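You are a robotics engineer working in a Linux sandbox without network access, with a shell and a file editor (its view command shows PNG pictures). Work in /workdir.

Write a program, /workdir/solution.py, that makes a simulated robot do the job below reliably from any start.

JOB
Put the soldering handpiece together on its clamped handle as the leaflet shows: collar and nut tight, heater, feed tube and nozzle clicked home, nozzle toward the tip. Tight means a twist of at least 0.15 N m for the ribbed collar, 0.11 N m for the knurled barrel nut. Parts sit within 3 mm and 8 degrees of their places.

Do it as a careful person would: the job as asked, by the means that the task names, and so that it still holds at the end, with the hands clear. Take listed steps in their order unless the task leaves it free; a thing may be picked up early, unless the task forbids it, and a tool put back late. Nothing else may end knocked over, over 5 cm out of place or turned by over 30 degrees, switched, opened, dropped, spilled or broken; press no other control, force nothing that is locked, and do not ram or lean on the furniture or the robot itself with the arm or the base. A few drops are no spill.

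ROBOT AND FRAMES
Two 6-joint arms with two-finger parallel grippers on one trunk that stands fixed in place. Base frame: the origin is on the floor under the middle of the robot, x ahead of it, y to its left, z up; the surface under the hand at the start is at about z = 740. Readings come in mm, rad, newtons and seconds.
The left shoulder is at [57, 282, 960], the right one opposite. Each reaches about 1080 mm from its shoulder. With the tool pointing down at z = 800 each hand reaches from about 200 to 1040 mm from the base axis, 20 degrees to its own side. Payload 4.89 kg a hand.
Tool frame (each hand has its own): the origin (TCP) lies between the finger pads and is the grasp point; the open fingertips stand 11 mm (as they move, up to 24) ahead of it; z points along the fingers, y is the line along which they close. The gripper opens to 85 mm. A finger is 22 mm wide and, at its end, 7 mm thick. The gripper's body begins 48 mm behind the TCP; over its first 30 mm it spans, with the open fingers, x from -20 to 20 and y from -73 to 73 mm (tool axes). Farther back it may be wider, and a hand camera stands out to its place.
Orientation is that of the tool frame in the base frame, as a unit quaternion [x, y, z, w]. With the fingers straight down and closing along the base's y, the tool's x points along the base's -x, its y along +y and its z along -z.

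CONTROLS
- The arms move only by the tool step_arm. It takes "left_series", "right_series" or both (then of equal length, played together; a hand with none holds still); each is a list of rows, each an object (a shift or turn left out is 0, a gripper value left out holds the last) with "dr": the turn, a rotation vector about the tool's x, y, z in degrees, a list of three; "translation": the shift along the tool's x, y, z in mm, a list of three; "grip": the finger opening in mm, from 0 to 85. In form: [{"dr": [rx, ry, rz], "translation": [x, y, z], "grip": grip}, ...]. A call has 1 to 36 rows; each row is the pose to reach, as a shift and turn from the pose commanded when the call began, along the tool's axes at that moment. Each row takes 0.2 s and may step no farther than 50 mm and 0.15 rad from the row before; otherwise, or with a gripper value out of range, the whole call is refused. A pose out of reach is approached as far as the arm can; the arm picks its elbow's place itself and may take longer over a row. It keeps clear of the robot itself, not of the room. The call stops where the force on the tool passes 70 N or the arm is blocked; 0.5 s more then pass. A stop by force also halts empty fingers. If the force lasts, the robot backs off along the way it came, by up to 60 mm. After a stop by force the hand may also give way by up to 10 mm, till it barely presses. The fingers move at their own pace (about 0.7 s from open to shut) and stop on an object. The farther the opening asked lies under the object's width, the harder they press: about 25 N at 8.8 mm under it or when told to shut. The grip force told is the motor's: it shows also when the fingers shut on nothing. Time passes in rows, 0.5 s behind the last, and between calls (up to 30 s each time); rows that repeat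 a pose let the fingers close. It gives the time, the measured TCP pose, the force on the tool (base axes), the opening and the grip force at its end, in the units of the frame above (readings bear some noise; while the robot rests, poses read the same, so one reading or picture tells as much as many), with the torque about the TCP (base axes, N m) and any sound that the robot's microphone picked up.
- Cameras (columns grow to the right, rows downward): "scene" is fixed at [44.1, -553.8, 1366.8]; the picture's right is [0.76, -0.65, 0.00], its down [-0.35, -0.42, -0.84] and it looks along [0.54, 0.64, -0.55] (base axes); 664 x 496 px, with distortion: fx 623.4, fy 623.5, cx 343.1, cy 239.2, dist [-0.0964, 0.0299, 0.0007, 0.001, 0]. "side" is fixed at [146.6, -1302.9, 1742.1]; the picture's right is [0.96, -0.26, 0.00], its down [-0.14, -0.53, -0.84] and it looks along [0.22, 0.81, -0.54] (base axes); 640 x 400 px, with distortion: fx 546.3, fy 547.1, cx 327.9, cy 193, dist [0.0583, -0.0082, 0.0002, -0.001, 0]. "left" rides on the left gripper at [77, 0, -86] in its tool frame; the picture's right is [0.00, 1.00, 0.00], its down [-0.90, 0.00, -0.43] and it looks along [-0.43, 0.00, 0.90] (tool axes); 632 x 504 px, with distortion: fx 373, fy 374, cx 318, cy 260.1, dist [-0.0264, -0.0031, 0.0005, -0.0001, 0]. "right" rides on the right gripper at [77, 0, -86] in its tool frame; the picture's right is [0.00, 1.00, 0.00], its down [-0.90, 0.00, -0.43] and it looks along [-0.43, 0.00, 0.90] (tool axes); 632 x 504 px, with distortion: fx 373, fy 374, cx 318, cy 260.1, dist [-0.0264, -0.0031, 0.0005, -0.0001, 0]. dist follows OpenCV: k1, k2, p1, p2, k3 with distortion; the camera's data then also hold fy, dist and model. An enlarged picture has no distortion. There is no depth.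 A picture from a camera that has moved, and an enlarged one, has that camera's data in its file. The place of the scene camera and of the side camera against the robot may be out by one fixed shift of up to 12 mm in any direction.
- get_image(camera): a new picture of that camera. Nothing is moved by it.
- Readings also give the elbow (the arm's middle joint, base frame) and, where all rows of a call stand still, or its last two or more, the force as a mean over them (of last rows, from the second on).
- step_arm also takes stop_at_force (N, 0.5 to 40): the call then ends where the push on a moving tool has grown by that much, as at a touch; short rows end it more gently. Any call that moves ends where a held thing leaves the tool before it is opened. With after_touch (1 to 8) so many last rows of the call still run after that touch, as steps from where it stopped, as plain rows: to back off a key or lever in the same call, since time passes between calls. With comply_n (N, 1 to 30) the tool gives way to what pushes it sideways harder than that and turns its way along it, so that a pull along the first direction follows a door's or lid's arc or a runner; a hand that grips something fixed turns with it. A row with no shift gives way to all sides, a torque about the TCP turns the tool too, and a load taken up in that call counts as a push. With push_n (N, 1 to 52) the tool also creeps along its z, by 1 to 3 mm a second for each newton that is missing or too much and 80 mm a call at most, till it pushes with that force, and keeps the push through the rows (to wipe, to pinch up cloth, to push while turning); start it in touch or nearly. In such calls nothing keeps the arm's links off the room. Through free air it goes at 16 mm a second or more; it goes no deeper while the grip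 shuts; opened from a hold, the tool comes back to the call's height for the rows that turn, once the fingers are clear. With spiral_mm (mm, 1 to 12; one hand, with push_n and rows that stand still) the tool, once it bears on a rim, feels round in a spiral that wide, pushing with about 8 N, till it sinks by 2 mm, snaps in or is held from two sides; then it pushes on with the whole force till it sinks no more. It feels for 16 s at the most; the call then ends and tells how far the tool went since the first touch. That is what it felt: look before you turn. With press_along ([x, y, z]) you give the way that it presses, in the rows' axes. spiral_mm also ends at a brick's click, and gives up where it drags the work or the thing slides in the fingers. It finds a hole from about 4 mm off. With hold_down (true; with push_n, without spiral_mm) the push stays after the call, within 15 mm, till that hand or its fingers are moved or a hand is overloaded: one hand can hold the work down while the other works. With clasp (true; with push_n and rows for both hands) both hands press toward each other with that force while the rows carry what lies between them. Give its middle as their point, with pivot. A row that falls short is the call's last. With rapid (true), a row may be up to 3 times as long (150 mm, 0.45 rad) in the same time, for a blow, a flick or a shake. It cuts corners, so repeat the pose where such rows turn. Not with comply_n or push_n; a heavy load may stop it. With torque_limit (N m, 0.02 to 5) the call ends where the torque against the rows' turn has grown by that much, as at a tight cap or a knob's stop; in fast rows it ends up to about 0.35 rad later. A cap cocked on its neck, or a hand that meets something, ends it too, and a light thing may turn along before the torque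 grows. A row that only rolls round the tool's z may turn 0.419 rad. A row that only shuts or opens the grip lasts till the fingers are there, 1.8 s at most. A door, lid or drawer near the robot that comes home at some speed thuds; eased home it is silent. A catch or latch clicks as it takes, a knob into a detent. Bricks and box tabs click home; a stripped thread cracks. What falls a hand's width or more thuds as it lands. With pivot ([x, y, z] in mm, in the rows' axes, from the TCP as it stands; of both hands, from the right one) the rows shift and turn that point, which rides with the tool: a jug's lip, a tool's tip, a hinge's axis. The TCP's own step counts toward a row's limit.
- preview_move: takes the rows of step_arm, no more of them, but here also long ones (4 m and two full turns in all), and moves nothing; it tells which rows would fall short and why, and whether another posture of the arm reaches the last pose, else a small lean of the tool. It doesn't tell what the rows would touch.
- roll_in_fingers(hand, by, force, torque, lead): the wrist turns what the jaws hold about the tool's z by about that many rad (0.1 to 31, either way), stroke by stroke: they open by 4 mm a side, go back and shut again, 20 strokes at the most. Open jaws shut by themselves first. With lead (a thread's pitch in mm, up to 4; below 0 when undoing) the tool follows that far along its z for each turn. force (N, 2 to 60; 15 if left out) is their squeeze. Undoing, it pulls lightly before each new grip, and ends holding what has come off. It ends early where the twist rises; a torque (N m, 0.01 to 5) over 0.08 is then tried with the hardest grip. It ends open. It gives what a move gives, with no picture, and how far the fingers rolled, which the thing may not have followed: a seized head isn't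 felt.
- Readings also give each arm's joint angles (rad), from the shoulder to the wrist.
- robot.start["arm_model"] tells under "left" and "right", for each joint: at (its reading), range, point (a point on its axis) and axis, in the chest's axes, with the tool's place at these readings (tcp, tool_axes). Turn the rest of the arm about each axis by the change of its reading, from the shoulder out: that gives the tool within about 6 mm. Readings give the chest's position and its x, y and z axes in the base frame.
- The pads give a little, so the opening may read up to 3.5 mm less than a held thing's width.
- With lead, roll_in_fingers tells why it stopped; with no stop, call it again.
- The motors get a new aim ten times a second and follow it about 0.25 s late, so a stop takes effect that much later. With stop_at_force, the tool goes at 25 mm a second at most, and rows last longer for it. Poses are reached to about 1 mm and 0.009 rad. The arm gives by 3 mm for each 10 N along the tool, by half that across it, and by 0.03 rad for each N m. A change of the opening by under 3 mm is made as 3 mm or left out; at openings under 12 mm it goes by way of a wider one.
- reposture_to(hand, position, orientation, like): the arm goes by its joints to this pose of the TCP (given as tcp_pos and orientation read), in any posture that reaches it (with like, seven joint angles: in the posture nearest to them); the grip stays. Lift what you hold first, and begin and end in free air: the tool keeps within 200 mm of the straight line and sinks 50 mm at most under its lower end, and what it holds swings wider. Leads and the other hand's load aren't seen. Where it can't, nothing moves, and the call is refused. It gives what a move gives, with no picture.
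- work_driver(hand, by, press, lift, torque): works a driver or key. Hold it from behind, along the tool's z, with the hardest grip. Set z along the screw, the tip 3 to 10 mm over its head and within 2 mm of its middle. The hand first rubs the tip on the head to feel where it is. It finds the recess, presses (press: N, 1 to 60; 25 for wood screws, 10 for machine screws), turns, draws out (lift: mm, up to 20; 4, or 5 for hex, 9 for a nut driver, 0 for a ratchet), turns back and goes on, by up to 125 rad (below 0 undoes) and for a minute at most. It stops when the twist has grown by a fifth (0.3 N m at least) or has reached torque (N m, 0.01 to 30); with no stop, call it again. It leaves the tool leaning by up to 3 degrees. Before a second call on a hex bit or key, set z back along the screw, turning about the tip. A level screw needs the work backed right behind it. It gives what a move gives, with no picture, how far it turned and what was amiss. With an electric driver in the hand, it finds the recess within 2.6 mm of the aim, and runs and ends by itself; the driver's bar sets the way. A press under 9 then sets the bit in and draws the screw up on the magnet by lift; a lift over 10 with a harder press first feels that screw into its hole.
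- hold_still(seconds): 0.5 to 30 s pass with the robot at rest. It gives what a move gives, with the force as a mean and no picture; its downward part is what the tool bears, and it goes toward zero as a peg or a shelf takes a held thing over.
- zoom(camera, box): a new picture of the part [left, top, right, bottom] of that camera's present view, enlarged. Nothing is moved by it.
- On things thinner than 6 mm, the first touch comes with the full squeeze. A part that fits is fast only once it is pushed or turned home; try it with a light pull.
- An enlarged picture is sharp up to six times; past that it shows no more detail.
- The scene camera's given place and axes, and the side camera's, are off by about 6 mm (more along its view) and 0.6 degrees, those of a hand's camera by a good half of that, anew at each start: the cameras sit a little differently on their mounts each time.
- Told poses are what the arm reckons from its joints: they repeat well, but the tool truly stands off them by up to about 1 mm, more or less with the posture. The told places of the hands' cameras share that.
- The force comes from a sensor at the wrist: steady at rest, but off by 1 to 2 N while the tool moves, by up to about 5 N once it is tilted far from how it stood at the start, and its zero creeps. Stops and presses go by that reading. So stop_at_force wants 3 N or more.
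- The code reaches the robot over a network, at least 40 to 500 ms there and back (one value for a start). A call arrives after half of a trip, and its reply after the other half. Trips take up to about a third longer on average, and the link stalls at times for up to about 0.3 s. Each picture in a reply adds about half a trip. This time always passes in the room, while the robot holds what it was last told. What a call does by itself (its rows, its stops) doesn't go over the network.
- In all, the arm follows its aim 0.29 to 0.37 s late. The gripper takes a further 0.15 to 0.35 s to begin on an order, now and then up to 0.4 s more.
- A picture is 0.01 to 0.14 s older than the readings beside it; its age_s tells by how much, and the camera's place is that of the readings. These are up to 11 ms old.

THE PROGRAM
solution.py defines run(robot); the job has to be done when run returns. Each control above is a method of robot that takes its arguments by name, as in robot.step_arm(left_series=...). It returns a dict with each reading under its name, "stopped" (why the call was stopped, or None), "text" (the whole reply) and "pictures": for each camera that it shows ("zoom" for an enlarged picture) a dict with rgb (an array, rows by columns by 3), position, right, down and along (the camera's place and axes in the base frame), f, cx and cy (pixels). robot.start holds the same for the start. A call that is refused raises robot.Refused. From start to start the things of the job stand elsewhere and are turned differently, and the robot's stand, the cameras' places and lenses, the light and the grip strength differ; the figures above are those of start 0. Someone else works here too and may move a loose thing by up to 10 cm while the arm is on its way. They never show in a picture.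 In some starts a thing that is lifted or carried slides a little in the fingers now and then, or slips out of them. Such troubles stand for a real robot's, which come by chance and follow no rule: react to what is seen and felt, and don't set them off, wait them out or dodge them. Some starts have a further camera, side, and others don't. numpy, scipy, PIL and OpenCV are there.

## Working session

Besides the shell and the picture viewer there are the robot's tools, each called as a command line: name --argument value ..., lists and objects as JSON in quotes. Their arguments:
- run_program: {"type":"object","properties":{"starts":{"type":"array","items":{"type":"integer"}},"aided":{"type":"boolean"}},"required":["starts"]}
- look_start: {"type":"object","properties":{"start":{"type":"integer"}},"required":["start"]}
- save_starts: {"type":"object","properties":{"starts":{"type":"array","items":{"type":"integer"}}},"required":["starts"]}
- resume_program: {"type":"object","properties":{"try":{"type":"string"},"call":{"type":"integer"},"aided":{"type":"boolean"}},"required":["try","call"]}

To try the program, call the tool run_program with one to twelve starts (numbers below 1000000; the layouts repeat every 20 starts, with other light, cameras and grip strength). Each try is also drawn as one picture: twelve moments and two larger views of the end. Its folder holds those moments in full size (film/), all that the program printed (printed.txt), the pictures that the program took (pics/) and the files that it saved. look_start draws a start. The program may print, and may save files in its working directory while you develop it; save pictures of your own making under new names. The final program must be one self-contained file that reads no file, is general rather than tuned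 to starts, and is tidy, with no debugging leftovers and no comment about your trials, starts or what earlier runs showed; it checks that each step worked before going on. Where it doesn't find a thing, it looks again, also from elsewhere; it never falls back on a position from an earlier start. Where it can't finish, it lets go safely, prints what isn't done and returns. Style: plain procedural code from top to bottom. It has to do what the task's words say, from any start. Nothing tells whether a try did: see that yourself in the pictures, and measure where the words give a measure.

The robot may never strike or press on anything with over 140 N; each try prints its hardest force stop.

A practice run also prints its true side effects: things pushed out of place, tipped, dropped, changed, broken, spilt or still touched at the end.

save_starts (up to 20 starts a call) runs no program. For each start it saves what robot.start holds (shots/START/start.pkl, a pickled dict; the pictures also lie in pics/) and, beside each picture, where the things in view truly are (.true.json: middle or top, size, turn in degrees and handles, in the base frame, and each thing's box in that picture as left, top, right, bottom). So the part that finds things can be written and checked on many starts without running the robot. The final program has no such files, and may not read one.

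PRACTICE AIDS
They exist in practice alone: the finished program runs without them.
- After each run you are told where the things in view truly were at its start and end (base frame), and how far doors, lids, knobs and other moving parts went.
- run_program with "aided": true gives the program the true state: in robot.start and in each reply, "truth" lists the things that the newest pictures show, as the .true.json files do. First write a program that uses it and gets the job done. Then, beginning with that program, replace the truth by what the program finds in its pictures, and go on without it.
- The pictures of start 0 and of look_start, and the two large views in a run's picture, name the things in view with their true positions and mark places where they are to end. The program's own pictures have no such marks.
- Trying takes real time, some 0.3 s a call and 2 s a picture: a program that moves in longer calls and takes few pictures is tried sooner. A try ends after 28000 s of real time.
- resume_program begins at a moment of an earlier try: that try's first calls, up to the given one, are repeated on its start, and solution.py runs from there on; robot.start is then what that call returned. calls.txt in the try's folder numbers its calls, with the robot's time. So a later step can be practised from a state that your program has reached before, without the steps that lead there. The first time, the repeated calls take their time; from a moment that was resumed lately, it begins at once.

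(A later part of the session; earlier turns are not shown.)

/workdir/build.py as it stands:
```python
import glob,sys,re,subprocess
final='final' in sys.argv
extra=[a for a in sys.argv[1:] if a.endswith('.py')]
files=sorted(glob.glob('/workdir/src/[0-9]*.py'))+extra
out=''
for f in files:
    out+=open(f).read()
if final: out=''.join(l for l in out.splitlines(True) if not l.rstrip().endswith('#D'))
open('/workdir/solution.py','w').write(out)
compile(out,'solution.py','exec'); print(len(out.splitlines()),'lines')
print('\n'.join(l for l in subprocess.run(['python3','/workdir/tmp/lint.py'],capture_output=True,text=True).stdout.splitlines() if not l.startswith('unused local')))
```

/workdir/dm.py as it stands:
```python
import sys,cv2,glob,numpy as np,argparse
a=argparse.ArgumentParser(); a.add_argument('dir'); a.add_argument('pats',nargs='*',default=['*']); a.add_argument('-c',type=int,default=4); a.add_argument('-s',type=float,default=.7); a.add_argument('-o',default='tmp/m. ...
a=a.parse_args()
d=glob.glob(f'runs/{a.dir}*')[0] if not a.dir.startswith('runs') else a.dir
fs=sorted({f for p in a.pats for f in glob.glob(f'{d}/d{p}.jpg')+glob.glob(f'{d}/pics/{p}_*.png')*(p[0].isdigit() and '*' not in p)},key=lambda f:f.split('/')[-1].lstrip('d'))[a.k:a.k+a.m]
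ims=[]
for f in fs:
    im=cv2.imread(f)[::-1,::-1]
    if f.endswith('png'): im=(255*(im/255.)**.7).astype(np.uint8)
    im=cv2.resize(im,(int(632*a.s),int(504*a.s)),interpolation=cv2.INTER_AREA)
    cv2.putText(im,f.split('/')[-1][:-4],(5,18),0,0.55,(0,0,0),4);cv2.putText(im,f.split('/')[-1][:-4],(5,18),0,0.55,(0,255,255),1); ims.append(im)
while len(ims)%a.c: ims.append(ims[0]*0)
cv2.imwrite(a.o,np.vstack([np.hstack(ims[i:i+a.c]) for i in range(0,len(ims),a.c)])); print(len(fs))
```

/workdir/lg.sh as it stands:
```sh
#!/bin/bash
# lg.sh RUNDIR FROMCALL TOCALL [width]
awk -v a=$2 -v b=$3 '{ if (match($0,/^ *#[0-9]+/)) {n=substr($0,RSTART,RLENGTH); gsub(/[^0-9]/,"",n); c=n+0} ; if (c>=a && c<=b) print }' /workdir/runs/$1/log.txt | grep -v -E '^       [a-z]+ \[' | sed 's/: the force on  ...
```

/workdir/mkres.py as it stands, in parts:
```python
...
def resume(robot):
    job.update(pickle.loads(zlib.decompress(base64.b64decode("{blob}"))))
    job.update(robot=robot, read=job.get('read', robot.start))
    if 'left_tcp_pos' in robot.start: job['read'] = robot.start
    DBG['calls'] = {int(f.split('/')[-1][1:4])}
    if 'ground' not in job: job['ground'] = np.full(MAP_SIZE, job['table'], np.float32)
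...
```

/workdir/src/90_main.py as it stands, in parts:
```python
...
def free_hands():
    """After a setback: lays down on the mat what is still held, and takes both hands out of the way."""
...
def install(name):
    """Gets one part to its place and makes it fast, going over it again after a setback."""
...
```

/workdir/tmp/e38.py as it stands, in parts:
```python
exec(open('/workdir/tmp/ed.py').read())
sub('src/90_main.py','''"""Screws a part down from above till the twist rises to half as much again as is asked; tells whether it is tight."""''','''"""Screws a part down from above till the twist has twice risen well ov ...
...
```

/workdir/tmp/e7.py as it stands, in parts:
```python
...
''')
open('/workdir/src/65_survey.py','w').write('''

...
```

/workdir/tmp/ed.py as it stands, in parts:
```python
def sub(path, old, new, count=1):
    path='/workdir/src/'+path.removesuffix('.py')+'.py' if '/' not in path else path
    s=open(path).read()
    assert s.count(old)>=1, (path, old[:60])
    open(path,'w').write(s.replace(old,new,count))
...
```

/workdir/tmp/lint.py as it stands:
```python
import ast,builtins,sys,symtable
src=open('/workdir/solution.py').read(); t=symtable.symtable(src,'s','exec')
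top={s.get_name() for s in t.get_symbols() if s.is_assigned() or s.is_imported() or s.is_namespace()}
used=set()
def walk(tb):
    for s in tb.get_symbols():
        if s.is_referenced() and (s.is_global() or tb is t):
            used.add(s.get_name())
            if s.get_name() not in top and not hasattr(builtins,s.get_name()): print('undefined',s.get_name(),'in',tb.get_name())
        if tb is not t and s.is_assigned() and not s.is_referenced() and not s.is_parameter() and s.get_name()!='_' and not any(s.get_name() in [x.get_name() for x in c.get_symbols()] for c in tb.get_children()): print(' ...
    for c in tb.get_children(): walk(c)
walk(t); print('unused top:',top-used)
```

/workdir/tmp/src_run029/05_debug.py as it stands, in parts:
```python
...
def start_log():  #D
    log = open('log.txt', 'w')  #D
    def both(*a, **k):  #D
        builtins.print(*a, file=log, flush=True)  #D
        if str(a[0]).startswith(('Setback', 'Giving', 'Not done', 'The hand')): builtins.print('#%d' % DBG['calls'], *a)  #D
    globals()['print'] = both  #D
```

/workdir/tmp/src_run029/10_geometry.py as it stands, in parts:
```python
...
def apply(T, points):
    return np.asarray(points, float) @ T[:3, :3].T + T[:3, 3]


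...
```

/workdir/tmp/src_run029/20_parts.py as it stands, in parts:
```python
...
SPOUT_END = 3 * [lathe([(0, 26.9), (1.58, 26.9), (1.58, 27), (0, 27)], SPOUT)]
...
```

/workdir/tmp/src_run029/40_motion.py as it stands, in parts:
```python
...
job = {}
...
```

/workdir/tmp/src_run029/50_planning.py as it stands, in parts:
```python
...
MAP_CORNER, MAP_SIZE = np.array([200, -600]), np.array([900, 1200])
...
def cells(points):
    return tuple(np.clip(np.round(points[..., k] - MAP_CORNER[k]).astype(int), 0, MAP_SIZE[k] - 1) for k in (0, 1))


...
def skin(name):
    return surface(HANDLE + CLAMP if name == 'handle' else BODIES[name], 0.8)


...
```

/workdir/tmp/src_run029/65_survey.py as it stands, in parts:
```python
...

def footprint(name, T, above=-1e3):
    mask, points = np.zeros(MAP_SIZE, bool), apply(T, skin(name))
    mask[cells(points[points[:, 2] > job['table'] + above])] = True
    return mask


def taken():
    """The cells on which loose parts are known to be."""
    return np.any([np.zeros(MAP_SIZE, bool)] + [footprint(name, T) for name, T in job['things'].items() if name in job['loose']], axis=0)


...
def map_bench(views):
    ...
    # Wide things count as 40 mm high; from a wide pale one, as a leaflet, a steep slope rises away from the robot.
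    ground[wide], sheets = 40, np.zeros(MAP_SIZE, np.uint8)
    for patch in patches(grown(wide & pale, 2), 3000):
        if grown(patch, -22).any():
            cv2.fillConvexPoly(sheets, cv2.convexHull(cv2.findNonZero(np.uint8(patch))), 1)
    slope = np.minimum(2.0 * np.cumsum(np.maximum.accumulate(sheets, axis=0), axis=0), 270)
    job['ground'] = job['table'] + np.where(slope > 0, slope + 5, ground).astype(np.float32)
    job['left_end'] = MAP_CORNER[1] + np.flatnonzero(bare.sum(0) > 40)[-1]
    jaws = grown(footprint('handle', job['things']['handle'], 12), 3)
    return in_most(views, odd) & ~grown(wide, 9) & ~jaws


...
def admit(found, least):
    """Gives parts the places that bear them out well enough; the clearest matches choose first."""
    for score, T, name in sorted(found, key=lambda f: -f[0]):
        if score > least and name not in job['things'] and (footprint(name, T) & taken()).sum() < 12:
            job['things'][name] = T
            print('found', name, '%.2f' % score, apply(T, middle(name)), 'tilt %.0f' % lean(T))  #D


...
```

```bash
cd /workdir; ./lg.sh 029_start122 315 470 200 | grep -v "zoom\|get_image" | head -120; ls runs/029_start122 | grep '^[ds]' | tail -50
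```

```text
   #323 t=924 {'right': 5, 'F': 5} [616.6, -102.0, 835.1] F [-0.1, -0.3, 0.9] w 24.5 | 
   #324 t=927 {'right': 7, 'F': 5} [621.1, -101.3, 810.6] F [-0.2, -0.5, 0.8] w 24.5 | 
   #327 t=932 {'right': 17} [619.4, -96.5, 1058.7] F [0.2, 0.1, 0.2] w 0.0 | heard: thud stopped in row 8 (right hand): the held thing left the tool; the commanded pose is now the measured one
Setback: the tube slipped out of the fingers.
== snap setback_tube call 333 t 942.3 cpu 118
watch right ahead 40 theirs -55 azimuth 50 [0.28 0.31 0.32 0.35 0.53] 27
examine tube 0.05 [ 0.39 -0.09 -0.23] [-0.14  0.13 -0.27  0.49  0.37  0.  ] over -0.3
watch right ahead 40 theirs -55 azimuth 20 [0.28 0.31 0.32 0.35 0.53] 27
examine tube -0.02 [ 0.59  0.05 -0.  ] [-0.1  -0.06 -0.08 -0.16 -0.05 -0.  ] over -0.1
examine tube 0.08 [ 0.66  0.05 -0.04] [-0.08  0.14  0.38  0.45  0.11  0.  ] over 13.4
examine tube 0.01 [0.67 0.07 0.04] [ 0.08 -0.19  0.62 -0.04  0.13 -0.  ] over 27.6
found nozzle 0.75 [ 626.06 -159.08  771.94] tilt 0
found nozzle 0.75 [ 626.01 -159.2   771.94] tilt 0
found nozzle 0.77 [ 625.76 -158.86  771.94] tilt 0
Setback: the tube is not to be seen.
== snap setback_tube call 468 t 1162.5 cpu 170
watch left ahead -40 theirs 54 azimuth -20 [0.3  0.31 0.35 0.49 0.51] 22
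examine tube 0.03 [-0.01  0.03 -1.28] [-0.04 -0.19 -0.27  0.28  0.01 -0.  ] over -0.3
watch left ahead -40 theirs 54 azimuth -10 [0.3  0.31 0.35 0.49 0.51] 22
examine tube 0.04 [-0.55  0.16 -1.02] [-0.04 -0.15 -0.24 -0.31  0.19 -0.  ] over -0.2
examine tube 0.10 [-0.54  0.18 -0.96] [-0.09 -0.24  0.84  0.07 -0.11 -0.  ] over 13.8
examine tube 0.02 [-0.47  0.15 -1.01] [ 0.09  0.36 -0.17  0.96 -0.18  0.  ] over 26.8
found nozzle 0.73 [ 626.11 -158.96  771.94] tilt 0
found nozzle 0.75 [ 625.92 -159.19  771.94] tilt 0
found nozzle 0.74 [ 625.66 -158.84  771.94] tilt 0
Setback: the tube is not to be seen.
== snap setback_tube call 602 t 1370.6 cpu 217
watch right ahead 40 theirs -55 azimuth 50 [0.28 0.31 0.32 0.35 0.53] 27
examine tube 0.02 [ 0.49  0.05 -0.07] [-0.16  0.12 -0.27  0.13  0.23  0.  ] over -0.3
watch right ahead 40 theirs -55 azimuth 20 [0.28 0.31 0.32 0.35 0.53] 27
examine tube -0.01 [ 0.6   0.03 -0.38] [-0.05 -0.08 -0.16 -0.23 -0.02 -0.  ] over -0.2
examine tube 0.09 [ 0.6  -0.08 -0.24] [-0.09  0.18  0.53  0.65  0.12  0.  ] over 13.5
examine tube -0.01 [ 0.62 -0.07 -0.29] [ 0.03 -0.03 -0.05  0.19 -0.03 -0.  ] over 27.0
found nozzle 0.74 [ 626.12 -158.98  771.94] tilt 0
found nozzle 0.74 [ 625.99 -159.23  771.94] tilt 0
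found nozzle 0.77 [ 625.77 -158.87  771.94] tilt 0
Setback: the tube is not to be seen.
== snap setback_tube call 731 t 1565.5 cpu 261
watch left ahead -40 theirs 54 azimuth -20 [0.3  0.31 0.35 0.49 0.51] 22
examine tube -0.02 [-0.22 -0.1  -0.95] [ 0.   -0.   -0.65  0.1   0.01 -0.  ] over -0.6
watch left ahead -40 theirs 54 azimuth -10 [0.3  0.31 0.35 0.49 0.51] 22
examine tube 0.09 [-0.7   0.26 -1.  ] [-0.06  0.07 -0.17  0.82 -0.15 -0.  ] over -0.2
examine tube 0.11 [-0.7   0.18 -1.07] [-0.07 -0.2   0.86  0.13  0.13  0.  ] over 13.9
examine tube 0.05 [-0.67  0.17 -1.08] [-0.02  0.2   0.43  0.64 -0.18 -0.  ] over 27.4
found nozzle 0.74 [ 626.14 -158.97  771.94] tilt 0
found nozzle 0.74 [ 626.04 -159.18  771.94] tilt 0
found nozzle 0.75 [ 625.78 -158.83  771.94] tilt 0
Setback: the tube is not to be seen.
== snap setback_tube call 867 t 1777.0 cpu 306
Giving up: the tube could not be fitted.
Not done: tube, nozzle.
d605_exam.jpg
d608_exam.jpg
d609_exam.jpg
d610_exam.jpg
d659_round.jpg
d661_round.jpg
d663_round.jpg
d666_round.jpg
d668_round.jpg
d670_round.jpg
d697_round.jpg
d699_round.jpg
d701_round.jpg
d734_exam.jpg
d736_exam.jpg
d737_exam.jpg
d738_exam.jpg
d788_round.jpg
d790_round.jpg
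d792_round.jpg
d795_round.jpg
d797_round.jpg
d799_round.jpg
d802_round.jpg
d804_round.jpg
d806_round.jpg
d856_round.jpg
d858_round.jpg
d860_round.jpg
s077_surveyed.pkl.z
s104_carried_heater.pkl.z
s104_done_heater.pkl.z
s136_carried_bracket.pkl.z
s136_done_bracket.pkl.z
s168_carried_collar.pkl.z
s182_done_collar.pkl.z
s208_carried_spacer.pkl.z
s208_done_spacer.pkl.z
s236_carried_tip.pkl.z
s236_done_tip.pkl.z
s263_carried_barrel.pkl.z
s263_done_barrel.pkl.z
s300_carried_nut.pkl.z
s317_done_nut.pkl.z
s333_setback_tube.pkl.z
s468_setback_tube.pkl.z
s602_setback_tube.pkl.z
s731_setback_tube.pkl.z
s867_setback_tube.pkl.z
solution.py
```

View /workdir/runs/029_start122/film.png

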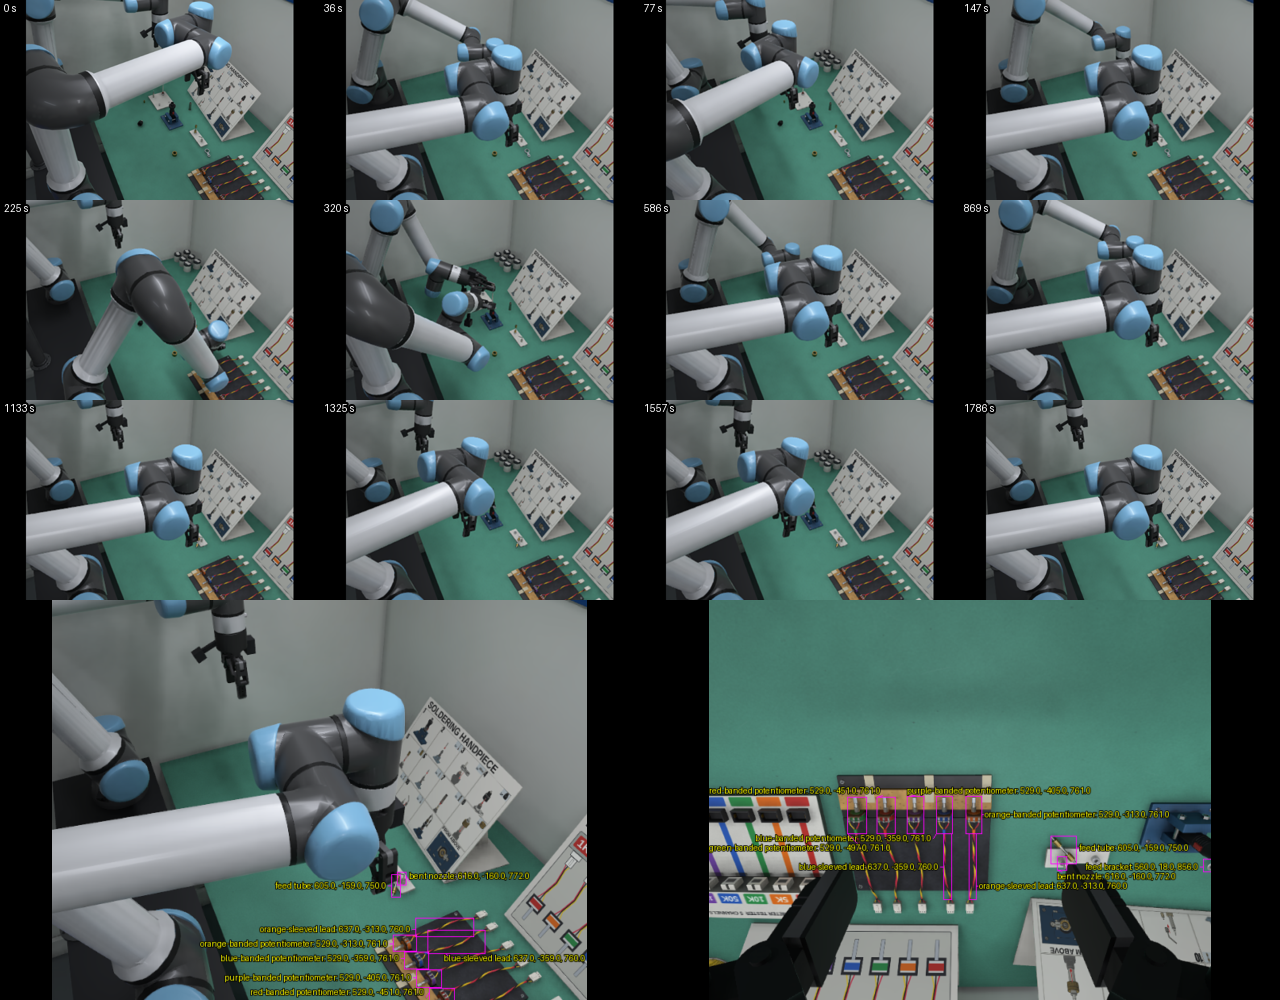

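```bash
cd /workdir; grep -n "^      \|^found\|^Setback" runs/029_start122/log.txt | sed -n '/slipped/,/not to be seen/p' | cut -c1-150 | head -90; ./py dm.py runs/029_start122 '[34]*round*' -c 6
```

```text
233:Setback: the tube slipped out of the fingers.
241:       nozzle [ 626.11 -158.96  771.94] tilt 0 0.75 [-0.05 -0.12 -0.4  -0.   -0.   -1.17]
242:found nozzle 0.75 [ 626.06 -159.08  771.94] tilt 0
243:       tube [ 638.   -112.    779.87] tilt 0 0.28 [ 0.19 -0.35  0.32  0.    0.    0.  ]
244:       tube [ 638.   -110.    779.87] tilt 0 0.28 [ 0.2  -0.29  0.86  0.    0.    0.  ]
245:       tube [ 602.   -154.    745.17] tilt 90 0.29 [ 0.21 -0.32  0.48  0.75 -0.74  1.49]
246:       tube [ 598.   -148.    745.17] tilt 90 0.23 [ 0.27 -0.19  0.09 -1.16  0.67 -0.76]
247:       tube [610.   246.   779.87] tilt 0 0.21 [ 0.03  0.5  -0.1   0.    0.    0.  ]
248:       tube [ 606.01 -158.79  750.15] tilt 77 0.65 [-0.03  0.85  1.37  0.17 -0.35  1.2 ]
249:       tube [ 605.34 -158.45  749.91] tilt 103 0.69 [ 0.42  0.03  2.88  0.33 -0.23 -0.71]
250:       tube [ 606.01 -158.79  750.55] tilt 76 0.65 [-0.04  0.85  0.83 -0.48  0.31  1.15]
251:       tube [ 605.74 -158.39  749.52] tilt 102 0.70 [ 0.07 -0.01  3.24  1.06 -0.92 -0.84]
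252:       tube [ 605.54 -158.85  750.27] tilt 104 0.69 [ 0.27  0.37  2.56 -0.37  0.45 -0.64]
253:       tube [ 606.34 -158.12  750.17] tilt 77 0.65 [-0.3   0.23  1.45  0.36 -0.25 -0.7 ]
254:       tube [ 605.81 -158.4   750.42] tilt 77 0.65 [ 0.18  0.48  1.21  0.01 -0.01 -0.03]
255:       tube [ 641.4  -100.83  745.17] tilt 90 0.23 [-0.11  0.5  -0.14  0.28  0.    0.51]
256:       tube [ 640.73 -126.83  748.23] tilt 82 0.16 [ 0.25 -0.05  0.11 -1.48 -0.03 -0.66]
257:       tube [ 649.   -113.89  748.62] tilt 81 0.19 [ 0.34  0.19  0.41 -0.93  0.14  0.61]
258:       tube [ 641.33 -100.49  746.23] tilt 93 0.21 [-0.45  0.31 -0.03 -0.59  0.03  0.68]
259:       tube [ 648.93 -114.96  748.45] tilt 99 0.16 [ 0.04  0.03  0.07  1.97 -0.31 -1.29]
260:       tube [ 641.73 -119.23  746.26] tilt 93 0.18 [ 0.28  0.12 -0.71  1.36  0.   -0.25]
261:       tube [ 641.29 -100.33  745.28] tilt 90 0.21 [-0.03  0.03 -0.47 -0.51 -0.   -0.13]
262:       tube [602.76 267.17 745.89] tilt 92 0.22 [0.06 0.07 0.13 0.04 0.24 0.42]
263:       tube [603.43 267.77 745.89] tilt 92 0.22 [-0.18  0.01 -0.4  -0.03 -0.12 -0.63]
264:       tube [628.7  239.77 745.17] tilt 90 0.19 [ 0.32  0.12 -0.52 -0.03 -0.   -1.57]
265:       tube [602.36 267.5  745.53] tilt 91 0.22 [ 0.2   0.08  0.4   0.02  0.17 -0.22]
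266:       tube [603.3  267.17 746.32] tilt 93 0.21 [-0.14  0.13 -0.24 -0.07 -0.54  0.15]
267:       tube [628.36 241.5  753.69] tilt 113 0.20 [ 0.31  0.02 -0.43 -1.32 -0.17 -0.94]
268:       tube [602.82 267.24 746.08] tilt 88 0.19 [ 0.08 -0.16  0.02 -0.03 -0.13 -0.64]
269:       nozzle [ 626.06 -159.08  771.94] tilt 0 0.75 [-0.05 -0.12 -0.33 -0.    0.    0.09]
270:found nozzle 0.75 [ 626.01 -159.2   771.94] tilt 0
271:       tube [ 638.   -112.    779.87] tilt 0 0.28 [ 0.17 -0.18  0.38  0.   -0.    0.  ]
272:       tube [ 638.   -110.    779.87] tilt 0 0.28 [ 0.25 -0.23  0.85  0.    0.    0.  ]
273:       tube [ 600.   -148.    745.17] tilt 90 0.27 [ 0.04 -0.27  0.57  0.17 -0.1   0.8 ]
274:       tube [ 602.   -146.    745.17] tilt 90 0.31 [ 1.16 -1.02 -1.19 -0.36  0.21 -0.36]
275:       tube [610.   246.   779.87] tilt 0 0.35 [ 0.11  0.55 -0.09 -0.   -0.    0.  ]
276:       nozzle [ 626.01 -159.2   771.94] tilt 0 0.77 [-0.24  0.34 -0.17 -0.    0.   -0.13]
277:found nozzle 0.77 [ 625.76 -158.86  771.94] tilt 0
278:       tube [ 638.   -112.    779.87] tilt 0 0.28 [ 0.22 -0.22  0.47  0.   -0.    0.  ]
279:       tube [ 638.   -110.    779.87] tilt 0 0.28 [ 0.31 -0.2   0.94  0.    0.    0.  ]
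280:       tube [ 602.   -154.    745.17] tilt 90 0.37 [ 1.   -1.28  0.25  1.06 -1.04  1.95]
281:       tube [ 600.   -148.    745.17] tilt 90 0.28 [-0.03 -0.19  0.59  0.34 -0.19  0.8 ]
282:       tube [610.   270.   745.17] tilt 90 0.24 [-0.37  1.05 -0.55 -0.01  0.69  0.78]
283:       tube [598.43 271.11 748.6 ] tilt 81 0.17 [ 0.38 -0.51  0.86 -0.02 -0.03 -0.27]
284:       tube [602.37 267.05 746.27] tilt 93 0.22 [ 0.23  0.26  0.01 -0.2  -1.51  0.31]
285:       tube [598.9  268.78 745.83] tilt 88 0.16 [ 0.22 -0.36  0.   -0.01 -0.05 -0.87]
286:       tube [602.3  267.51 745.89] tilt 92 0.23 [ 0.41  0.05 -0.14 -0.14 -0.97 -0.18]
287:       tube [603.43 266.45 746.9 ] tilt 95 0.20 [ 0.05  0.21 -0.03  0.09  0.4   0.88]
288:       tube [600.03 270.85 748.23] tilt 82 0.19 [-0.55 -0.65  0.38 -0.02 -0.47  0.12]
289:       tube [602.71 267.56 745.58] tilt 89 0.21 [ 0.   -0.09 -0.04  0.02  0.2  -0.7 ]
290:Setback: the tube is not to be seen.
12
```

View /workdir/tmp/m.png

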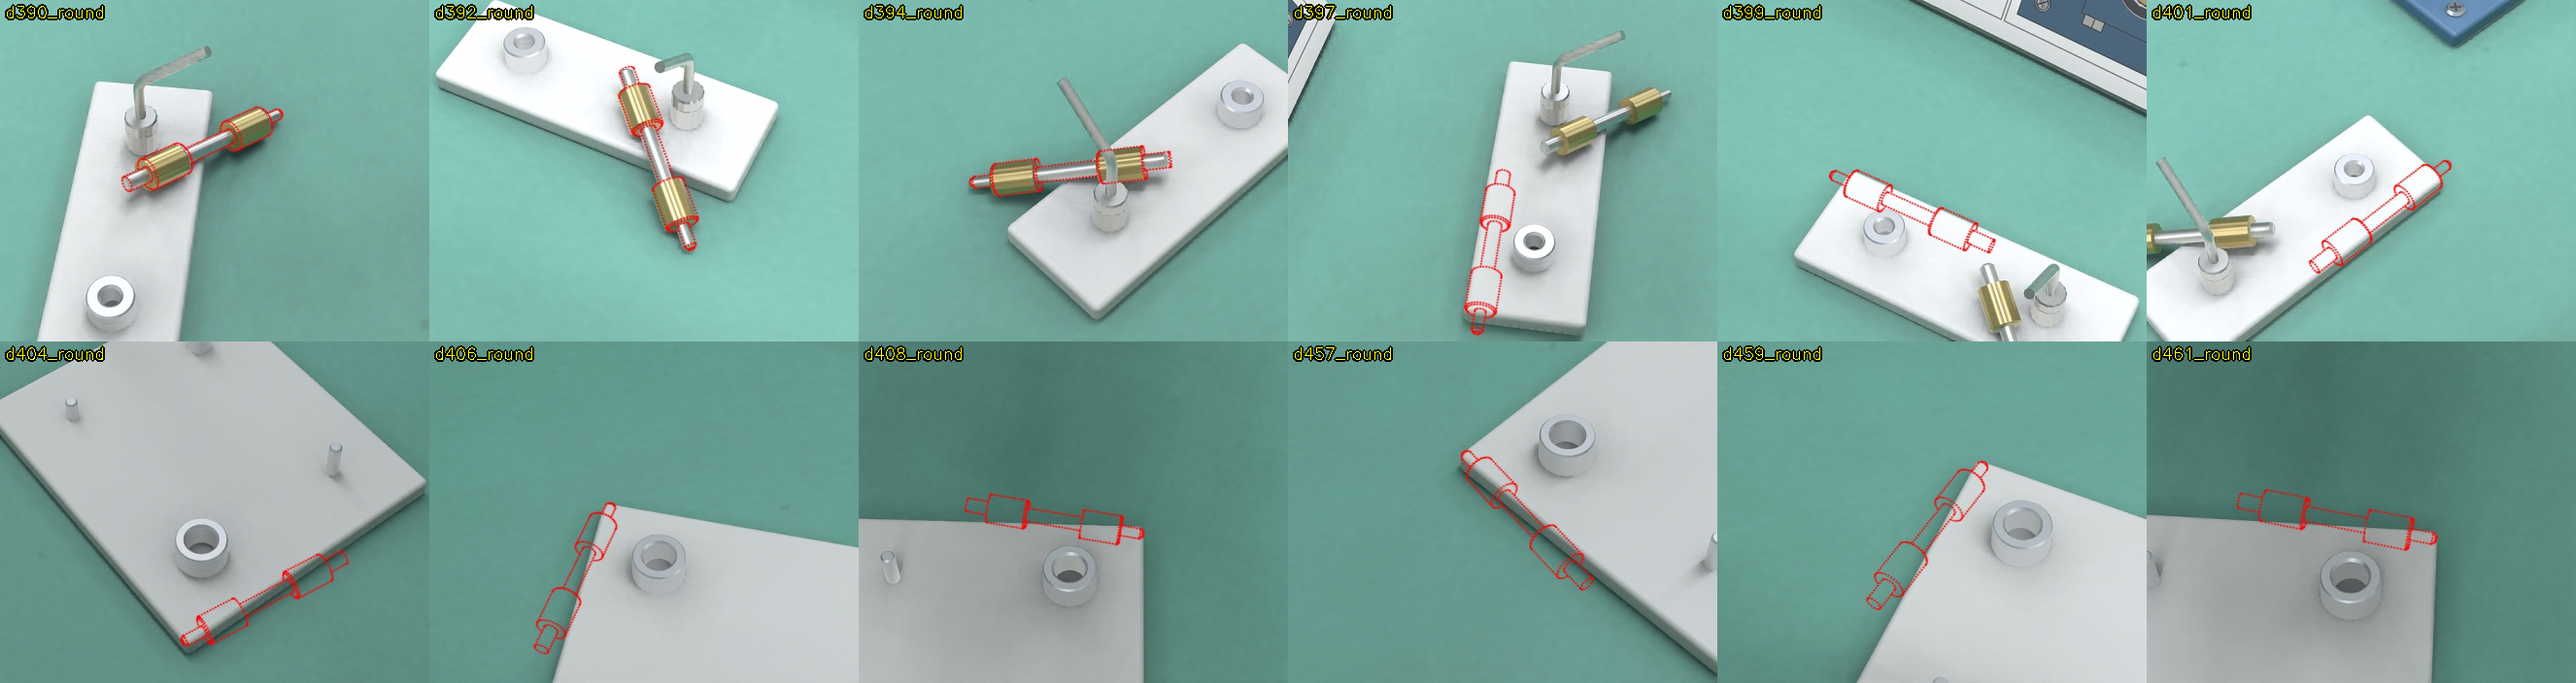

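```bash
cd /workdir; cat > tmp/e39.py <<'E'
exec(open('/workdir/tmp/ed.py').read())
sub('src/65_survey.py','''def footprint(name, T, above=-1e3):
    mask, points = np.zeros(MAP_SIZE, bool), apply(T, skin(name))
    mask[cells(points[points[:, 2] > job['table'] + above])] = True
    return mask
''','''def footprint(name, T, low=-math.inf, high=math.inf):
    """The cells that a thing covers between two heights."""
    mask, points = np.zeros(MAP_SIZE, bool), apply(T, skin(name))
    mask[cells(points[(points[:, 2] > low) & (points[:, 2] < high)])] = True
    return mask


def clash(*parts):
    """Whether two parts, each a name and a frame, take up much the same room."""
    top = min(apply(T, skin(name))[:, 2].max() for name, T in parts)
    first, second = (footprint(name, T, high=top) for name, T in parts)
    return (first & second).sum() > 0.25 * min(first.sum(), second.sum())
''')
sub('src/65_survey.py',"footprint('handle', job['things']['handle'], 12)","footprint('handle', job['things']['handle'], low=job['table'] + 12)")
sub('src/65_survey.py',"""        if score > least and name not in job['things'] and (footprint(name, T) & taken()).sum() < 12:
""","""        known = [part for part in job['things'].items() if part[0] in job['loose']]
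        if score > least and name not in job['things'] and not any(clash((name, T), part) for part in known):
""")
E
./py tmp/e39.py; grep -n "footprint(" src/*.py | cut -c1-170; ./lg.sh 029_start117 78 135 190 | grep -v "zoom\|get_image" | head -90; cat mkres.py
```

```text
src/65_survey.py:5:def footprint(name, T, low=-math.inf, high=math.inf):
src/65_survey.py:15:    first, second = (footprint(name, T, high=top) for name, T in parts)
src/65_survey.py:21:    return np.any([np.zeros(MAP_SIZE, bool)] + [footprint(name, T) for name, T in job['things'].items() if name in job['loose']], axis=0)
src/65_survey.py:43:    clamp = grown(footprint('handle', job['things']['handle']), 1)
src/65_survey.py:60:    jaws = grown(footprint('handle', job['things']['handle'], low=job['table'] + 12), 3)
src/65_survey.py:234:        job['haunts'] = {name: grown(footprint(name, job['things'][name]), 4) if name in job['things'] else spots for name in PARTS}
   #82 t=140 {'left': 10, 'F': 5} [610.3, 239.3, 827.6] F [0.5, 0.2, 0.4] w 18.7 | 
   #83 t=142 {'left': 7, 'F': 5} [610.0, 239.0, 802.3] F [-0.4, 0.3, 0.1] w 18.7 | 
   #87 t=152 {'left': 10, 'F': 5} [559.6, 29.6, 942.5] F [0.5, 0.0, 0.4] w 4.8 | 
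watch right ahead 42 theirs -32 azimuth 32 [0.05 0.17 0.18 0.54 0.56] 26
gauge heater wide [0.8  0.73 0.74 0.82] slid [-0.5  -0.52  0.59] [-0.04  0.14 -0.  ] [ 0.65 -0.36 -0.76] [-0.6   0.83  0.39]
align heater off [-0.07  0.2  14.33] tilts [ 0.18  0.27 -0.  ]
gauge heater  [0.86 0.76 0.77 0.8 ] slid [0.04 0.01 0.04] [-0.02  0.04 -0.  ] [ 0.74 -0.21 -0.72] [-0.67  0.71  0.38]
align heater off [-0.28 -0.37 -0.44] tilts [-0.12 -0.07 -0.  ]
gauge heater  [0.86 0.76 0.76 0.81] slid [0.04 0.02 0.  ] [ 0.05 -0.04  0.  ] [ 1.07 -0.43 -0.97] [-1.05  1.03  0.61]
align heater off [-0.25 -0.37  0.22] tilts [-0.19 -0.11 -0.  ]
   #98 t=168 {'left': 17, 'F': 7} [559.7, 29.8, 922.4] F [0.6, -0.2, -0.2] w 4.8 | stopped in row 11 (left hand)
enter heater True depth 1.6
gauge heater  [0.84 0.74 0.76 0.8 ] slid [-0.   -0.02  0.02] [-0.07  0.1  -0.  ] [ 1.04 -0.57 -0.98] [-1.15  1.04  0.65]
align heater off [-0.16 -0.23  0.09] tilts [-0.12 -0.   -0.  ]
   #102 t=174 {'left': 17, 'F': 9} [559.9, 30.0, 922.5] F [0.2, 0.0, 0.0] w 4.8 | stopped in row 12 (left hand)
enter heater True depth 1.5
gauge heater  [0.85 0.75 0.75 0.8 ] slid [ 0.01 -0.01  0.02] [-0.03  0.06 -0.  ] [ 1.05 -0.62 -0.98] [-1.18  1.02  0.69]
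align heater off [-0.17 -0.3   0.07] tilts [-0.09  0.06 -0.  ]
   #106 t=179 {'left': 17, 'F': 11} [559.9, 29.8, 922.3] F [0.1, 0.0, 0.3] w 4.8 | stopped in row 13 (left hand)
enter heater True depth 1.7
Setback: the heater does not enter.
   #113 t=193 {'left': 10, 'F': 5} [559.7, 30.4, 943.3] F [0.4, -0.2, 0.4] w 4.8 | 
watch right ahead 42 theirs -33 azimuth 42 [0.05 0.16 0.19 0.53 0.58] 26
gauge heater wide [0.79 0.74 0.73 0.78] slid [ 0.07  0.02 -0.  ] [ 0.06  0.03 -0.  ] [ 0.84 -0.45 -1.05] [-0.73  0.91  0.75]
align heater off [-0.05  0.5  15.17] tilts [-0.13  0.07 -0.  ]
gauge heater  [0.88 0.73 0.73 0.74] slid [0.03 0.01 0.02] [-0.03  0.16 -0.  ] [ 0.84 -0.19 -1.16] [-0.76  0.73  0.96]
align heater off [-0.45  0.36  0.03] tilts [-0.11  0.25 -0.  ]
gauge heater  [0.84 0.72 0.74 0.76] slid [0.03 0.01 0.05] [-0.04  0.06  0.  ] [ 0.89 -0.03 -0.87] [-0.79  0.52  0.65]
align heater off [-0.22  0.41  0.45] tilts [ 0.31 -0.03 -0.  ]
   #124 t=211 {'left': 17, 'F': 7} [559.4, 30.1, 912.0] F [0.3, -0.7, 0.1] w 4.8 | 
enter heater False depth 12.2
   #125 t=212 {'left': 3, 'F': 4} [559.4, 30.0, 911.6] F [0.2, -0.7, 0.6] w 4.8 | stopped in row 3 (left hand)
sunk heater 0.6
   #126 t=217 {'left': 20, 'F': 25} [560.0, 29.6, 908.1] F [-1.1, 1.4, 14.3] w 4.8 | heard: snap
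pressed heater -2.9 {'heater'}
watch right ahead 42 theirs -32 azimuth 32 [0.05 0.17 0.17 0.54 0.56] 29
examine heater 0.72 [ 0.65  0.55 -0.49] [-0.    0.01  0.2  -0.04  0.32  0.  ] over 0.2
== snap carried_heater call 133 t 226.2 cpu 71
== snap done_heater call 133 t 226.2 cpu 72
way bracket fit left 3.6 slant 30 30 [-9.9   0.   25.31] 34 34 over 0 spin 0
confirm bracket 0.91 [1.74 0.65 0.07]
import sys,glob,base64,zlib
run,snap,body=sys.argv[1:4]
f=glob.glob(f'/workdir/runs/{run}*/s{snap}*.pkl.z')[0]
blob=base64.b64encode(open(f,'rb').read()).decode()
open('/workdir/tmp/_res.py','w').write(f'''

import base64, zlib
def resume(robot):
    job.update(pickle.loads(zlib.decompress(base64.b64decode("{blob}"))))
    job.update(robot=robot, read=job.get('read', robot.start))
    if 'left_tcp_pos' in robot.start: job['read'] = robot.start
    DBG['calls'] = {int(f.split('/')[-1][1:4])}
    if 'ground' not in job: job['ground'] = np.full(MAP_SIZE, job['table'], np.float32)
'''+open(body).read())
print(f)
```

```bash
cd /workdir; ls tmp/*body* tmp/r*.py 2>/dev/null | tail -5; grep -l "resume(robot)" tmp/*.py | head; sed -n 330,336p runs/029_start122/calls.txt | cut -c1-160; cat src/05_debug.py
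```

```text
tmp/r3.py
tmp/r4.py
tmp/r5.py
tmp/r6.py
tmp/r7.py
tmp/_res.py
tmp/b97.py
tmp/x3.py
330 936.2 s step_arm
331 937.8 s step_arm
332 938.9 s step_arm
333 942.3 s step_arm
334 948.3 s step_arm
335 949.6 s step_arm
336 949.9 s zoom
import pickle, time, zlib  #D
np.set_printoptions(precision=2, suppress=True, linewidth=170)  #D
DBG = {'n': 0, 'calls': 0}  #D
def trace(control, arguments, reply):  #D
    DBG['calls'] += 1  #D
    if control in ('zoom', 'get_image'): return  #D
    extra = [l for l in reply['text'].split('\n') if not l.startswith(('left_', 'right_', 'chest', 'time_s')) and 'joints allow' not in l]  #D
    a = {k: (len(v) if k.endswith('series') else v) for k, v in arguments.items()}  #D
    h = arguments.get('hand') or ('left' if 'left_series' in arguments else 'right')  #D
    if extra or len(a) > 1: print('   #%d t=%.0f' % (DBG['calls'], reply.get('time_s', 0)), control, a, reply.get(h + '_tcp_pos'), 'F', reply.get(h + '_contact_force'), 'w', reply.get(h + '_gripper_width'), '|', ' '.join(extra)[:500])  #D
def keep(view):  #D
    view['n'] = DBG['calls']  #D
    pickle.dump({k: v for k, v in view.items() if k in ('eye', 'tool', 'told', 'f', 'centre', 'hand')}, open('v%03d.pkl' % view['n'], 'wb'))  #D
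def show(tag, view, items=()):  #D
    im = (255 * (view['rgb'][..., ::-1] / 255.) ** .7).astype(np.uint8).copy()  #D
    for k, (body, T, hid) in enumerate(items):  #D
        uv, _ = edge_pixels(view, outline(body, T, hid, 1.0), T)  #D
        for u in uv[in_picture(view, uv)]: cv2.circle(im, tuple(np.round(u * 16).astype(int)), 13, [(0, 0, 255), (255, 0, 255), (0, 255, 255), (255, 255, 0)][k % 4], -1, cv2.LINE_AA, 4)  #D
    cv2.imwrite('d%03d_%s.jpg' % (view['n'], tag), im)  #D
def show_sights(tag, sights, x):  #D
    for n in {s[0]['n'] for s in sights}:  #D
        mine = [s for s in sights if s[0]['n'] == n]  #D
        show(tag, mine[0][0], [(b, p(x), h) for _, b, p, h in mine])  #D
def snap(tag):  #D
    open('s%03d_%s.pkl.z' % (DBG['calls'], tag), 'wb').write(zlib.compress(pickle.dumps({k: v for k, v in job.items() if k not in ('robot', 'read', 'views')} | {'read': {k: v for k, v in job['read'].items() if k != 'pictures'}})))  #D
    print('== snap', tag, 'call', DBG['calls'], 't', job['read']['time_s'], 'cpu %.0f' % time.process_time())  #D
import builtins  #D
def start_log():  #D
    log = open('log.txt', 'w')  #D
    def both(*a, **k):  #D
        builtins.print(*a, file=log, flush=True)  #D
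        if str(a[0]).startswith(('Setback', 'Giving', 'Not done', 'The hand')): builtins.print('#%d' % DBG['calls'], *a)  #D
    globals()['print'] = both  #D
```

```bash
cd /workdir; cat > tmp/b122.py <<'E'
def run(robot):
    resume(robot)
    start_log()
    try:
        for name in list(job['loose']):
            install(name)
    except Trouble as trouble:
        print(f'Giving up: {trouble}.')
    free_hands()
    print('Not done: ' + ', '.join(job['loose']) + '.' if job['loose'] else 'The handpiece is assembled.')
E
python3 mkres.py 029_start122 333 tmp/b122.py; python3 build.py tmp/_res.py
```

```text
/workdir/runs/029_start122/s333_setback_tube.pkl.z
1941 lines
unused top: {'run'}
```

resume_program --try "029_start122" --call 333

```text
start 122: the program ran to its end; ended at 1572 s after 345 calls; force stops 0; side effects: none; picture: runs/030_start122/film.png
truly, at the start (base frame, mm): feed bracket middle [616.0, -229.0, 744.0], turned -106.0 degrees; brass spacer middle [487.0, 228.0, 747.0], turned 61.0 degrees; soldering tip middle [550.0, 240.0, 776.0], turned 90.0 degrees; steel barrel middle [692.0, 67.0, 765.0], turned 170.0 degrees; ceramic heater middle [610.0, 240.0, 787.0], turned -90.0 degrees; ribbed collar middle [405.0, 78.0, 753.0], turned 90.0 degrees; knurled barrel nut middle [474.0, -168.0, 747.0], turned 134.0 degrees; feed tube middle [625.0, -100.0, 780.0], turned -90.0 degrees; bent nozzle middle [616.0, -160.0, 772.0], turned 0.0 degrees; orange-banded potentiometer middle [529.0, -313.0, 761.0], turned -90.0 degrees; orange-sleeved lead middle [637.0, -313.0, 760.0]; leaflet middle [835.0, -2.0, 873.0], turned -96.0 degrees; blue-banded potentiometer middle [529.0, -359.0, 761.0], turned -90.0 degrees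; blue-sleeved lead middle [637.0, -359.0, 760.0]; purple-banded potentiometer middle [529.0, -405.0, 761.0], turned -90.0 degrees; purple-sleeved lead middle [637.0, -405.0, 760.0]
truly, at the end (base frame, mm): feed bracket middle [560.0, 18.0, 856.0], turned -90.0 degrees; brass spacer middle [560.0, 30.0, 899.0], turned 37.0 degrees; soldering tip middle [560.0, 30.0, 935.0], turned 61.0 degrees; steel barrel middle [560.0, 30.0, 917.0], turned 140.0 degrees; ceramic heater middle [560.0, 30.0, 895.0], turned -122.0 degrees; ribbed collar middle [560.0, 30.0, 876.0], turned 120.0 degrees; knurled barrel nut middle [560.0, 30.0, 892.0], turned -180.0 degrees; feed tube middle [605.0, -159.0, 750.0], turned 114.0 degrees; bent nozzle middle [616.0, -160.0, 772.0], turned -1.0 degrees; orange-banded potentiometer middle [529.0, -313.0, 761.0], turned -90.0 degrees; blue-banded potentiometer middle [529.0, -359.0, 761.0], turned -90.0 degrees; purple-banded potentiometer middle [529.0, -405.0, 761.0], turned -90.0 degrees; red-banded potentiometer middle [529.0, -451.0, 761.0], turned -90.0 degrees; green-banded potentiometer middle [529.0, -497.0, 761.0], turned -90.0 degrees; orange-sleeved lead middle [637.0, -313.0, 760.0]; blue-sleeved lead middle [637.0, -359.0, 760.0]
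#464 Setback: the tube is not to be seen.
#531 Setback: there is no room to take the tube.
#599 Setback: there is no room to take the tube.
#666 Setback: there is no room to take the tube.
#672 Giving up: the tube could not be fitted.
#678 Not done: tube, nozzle.
```

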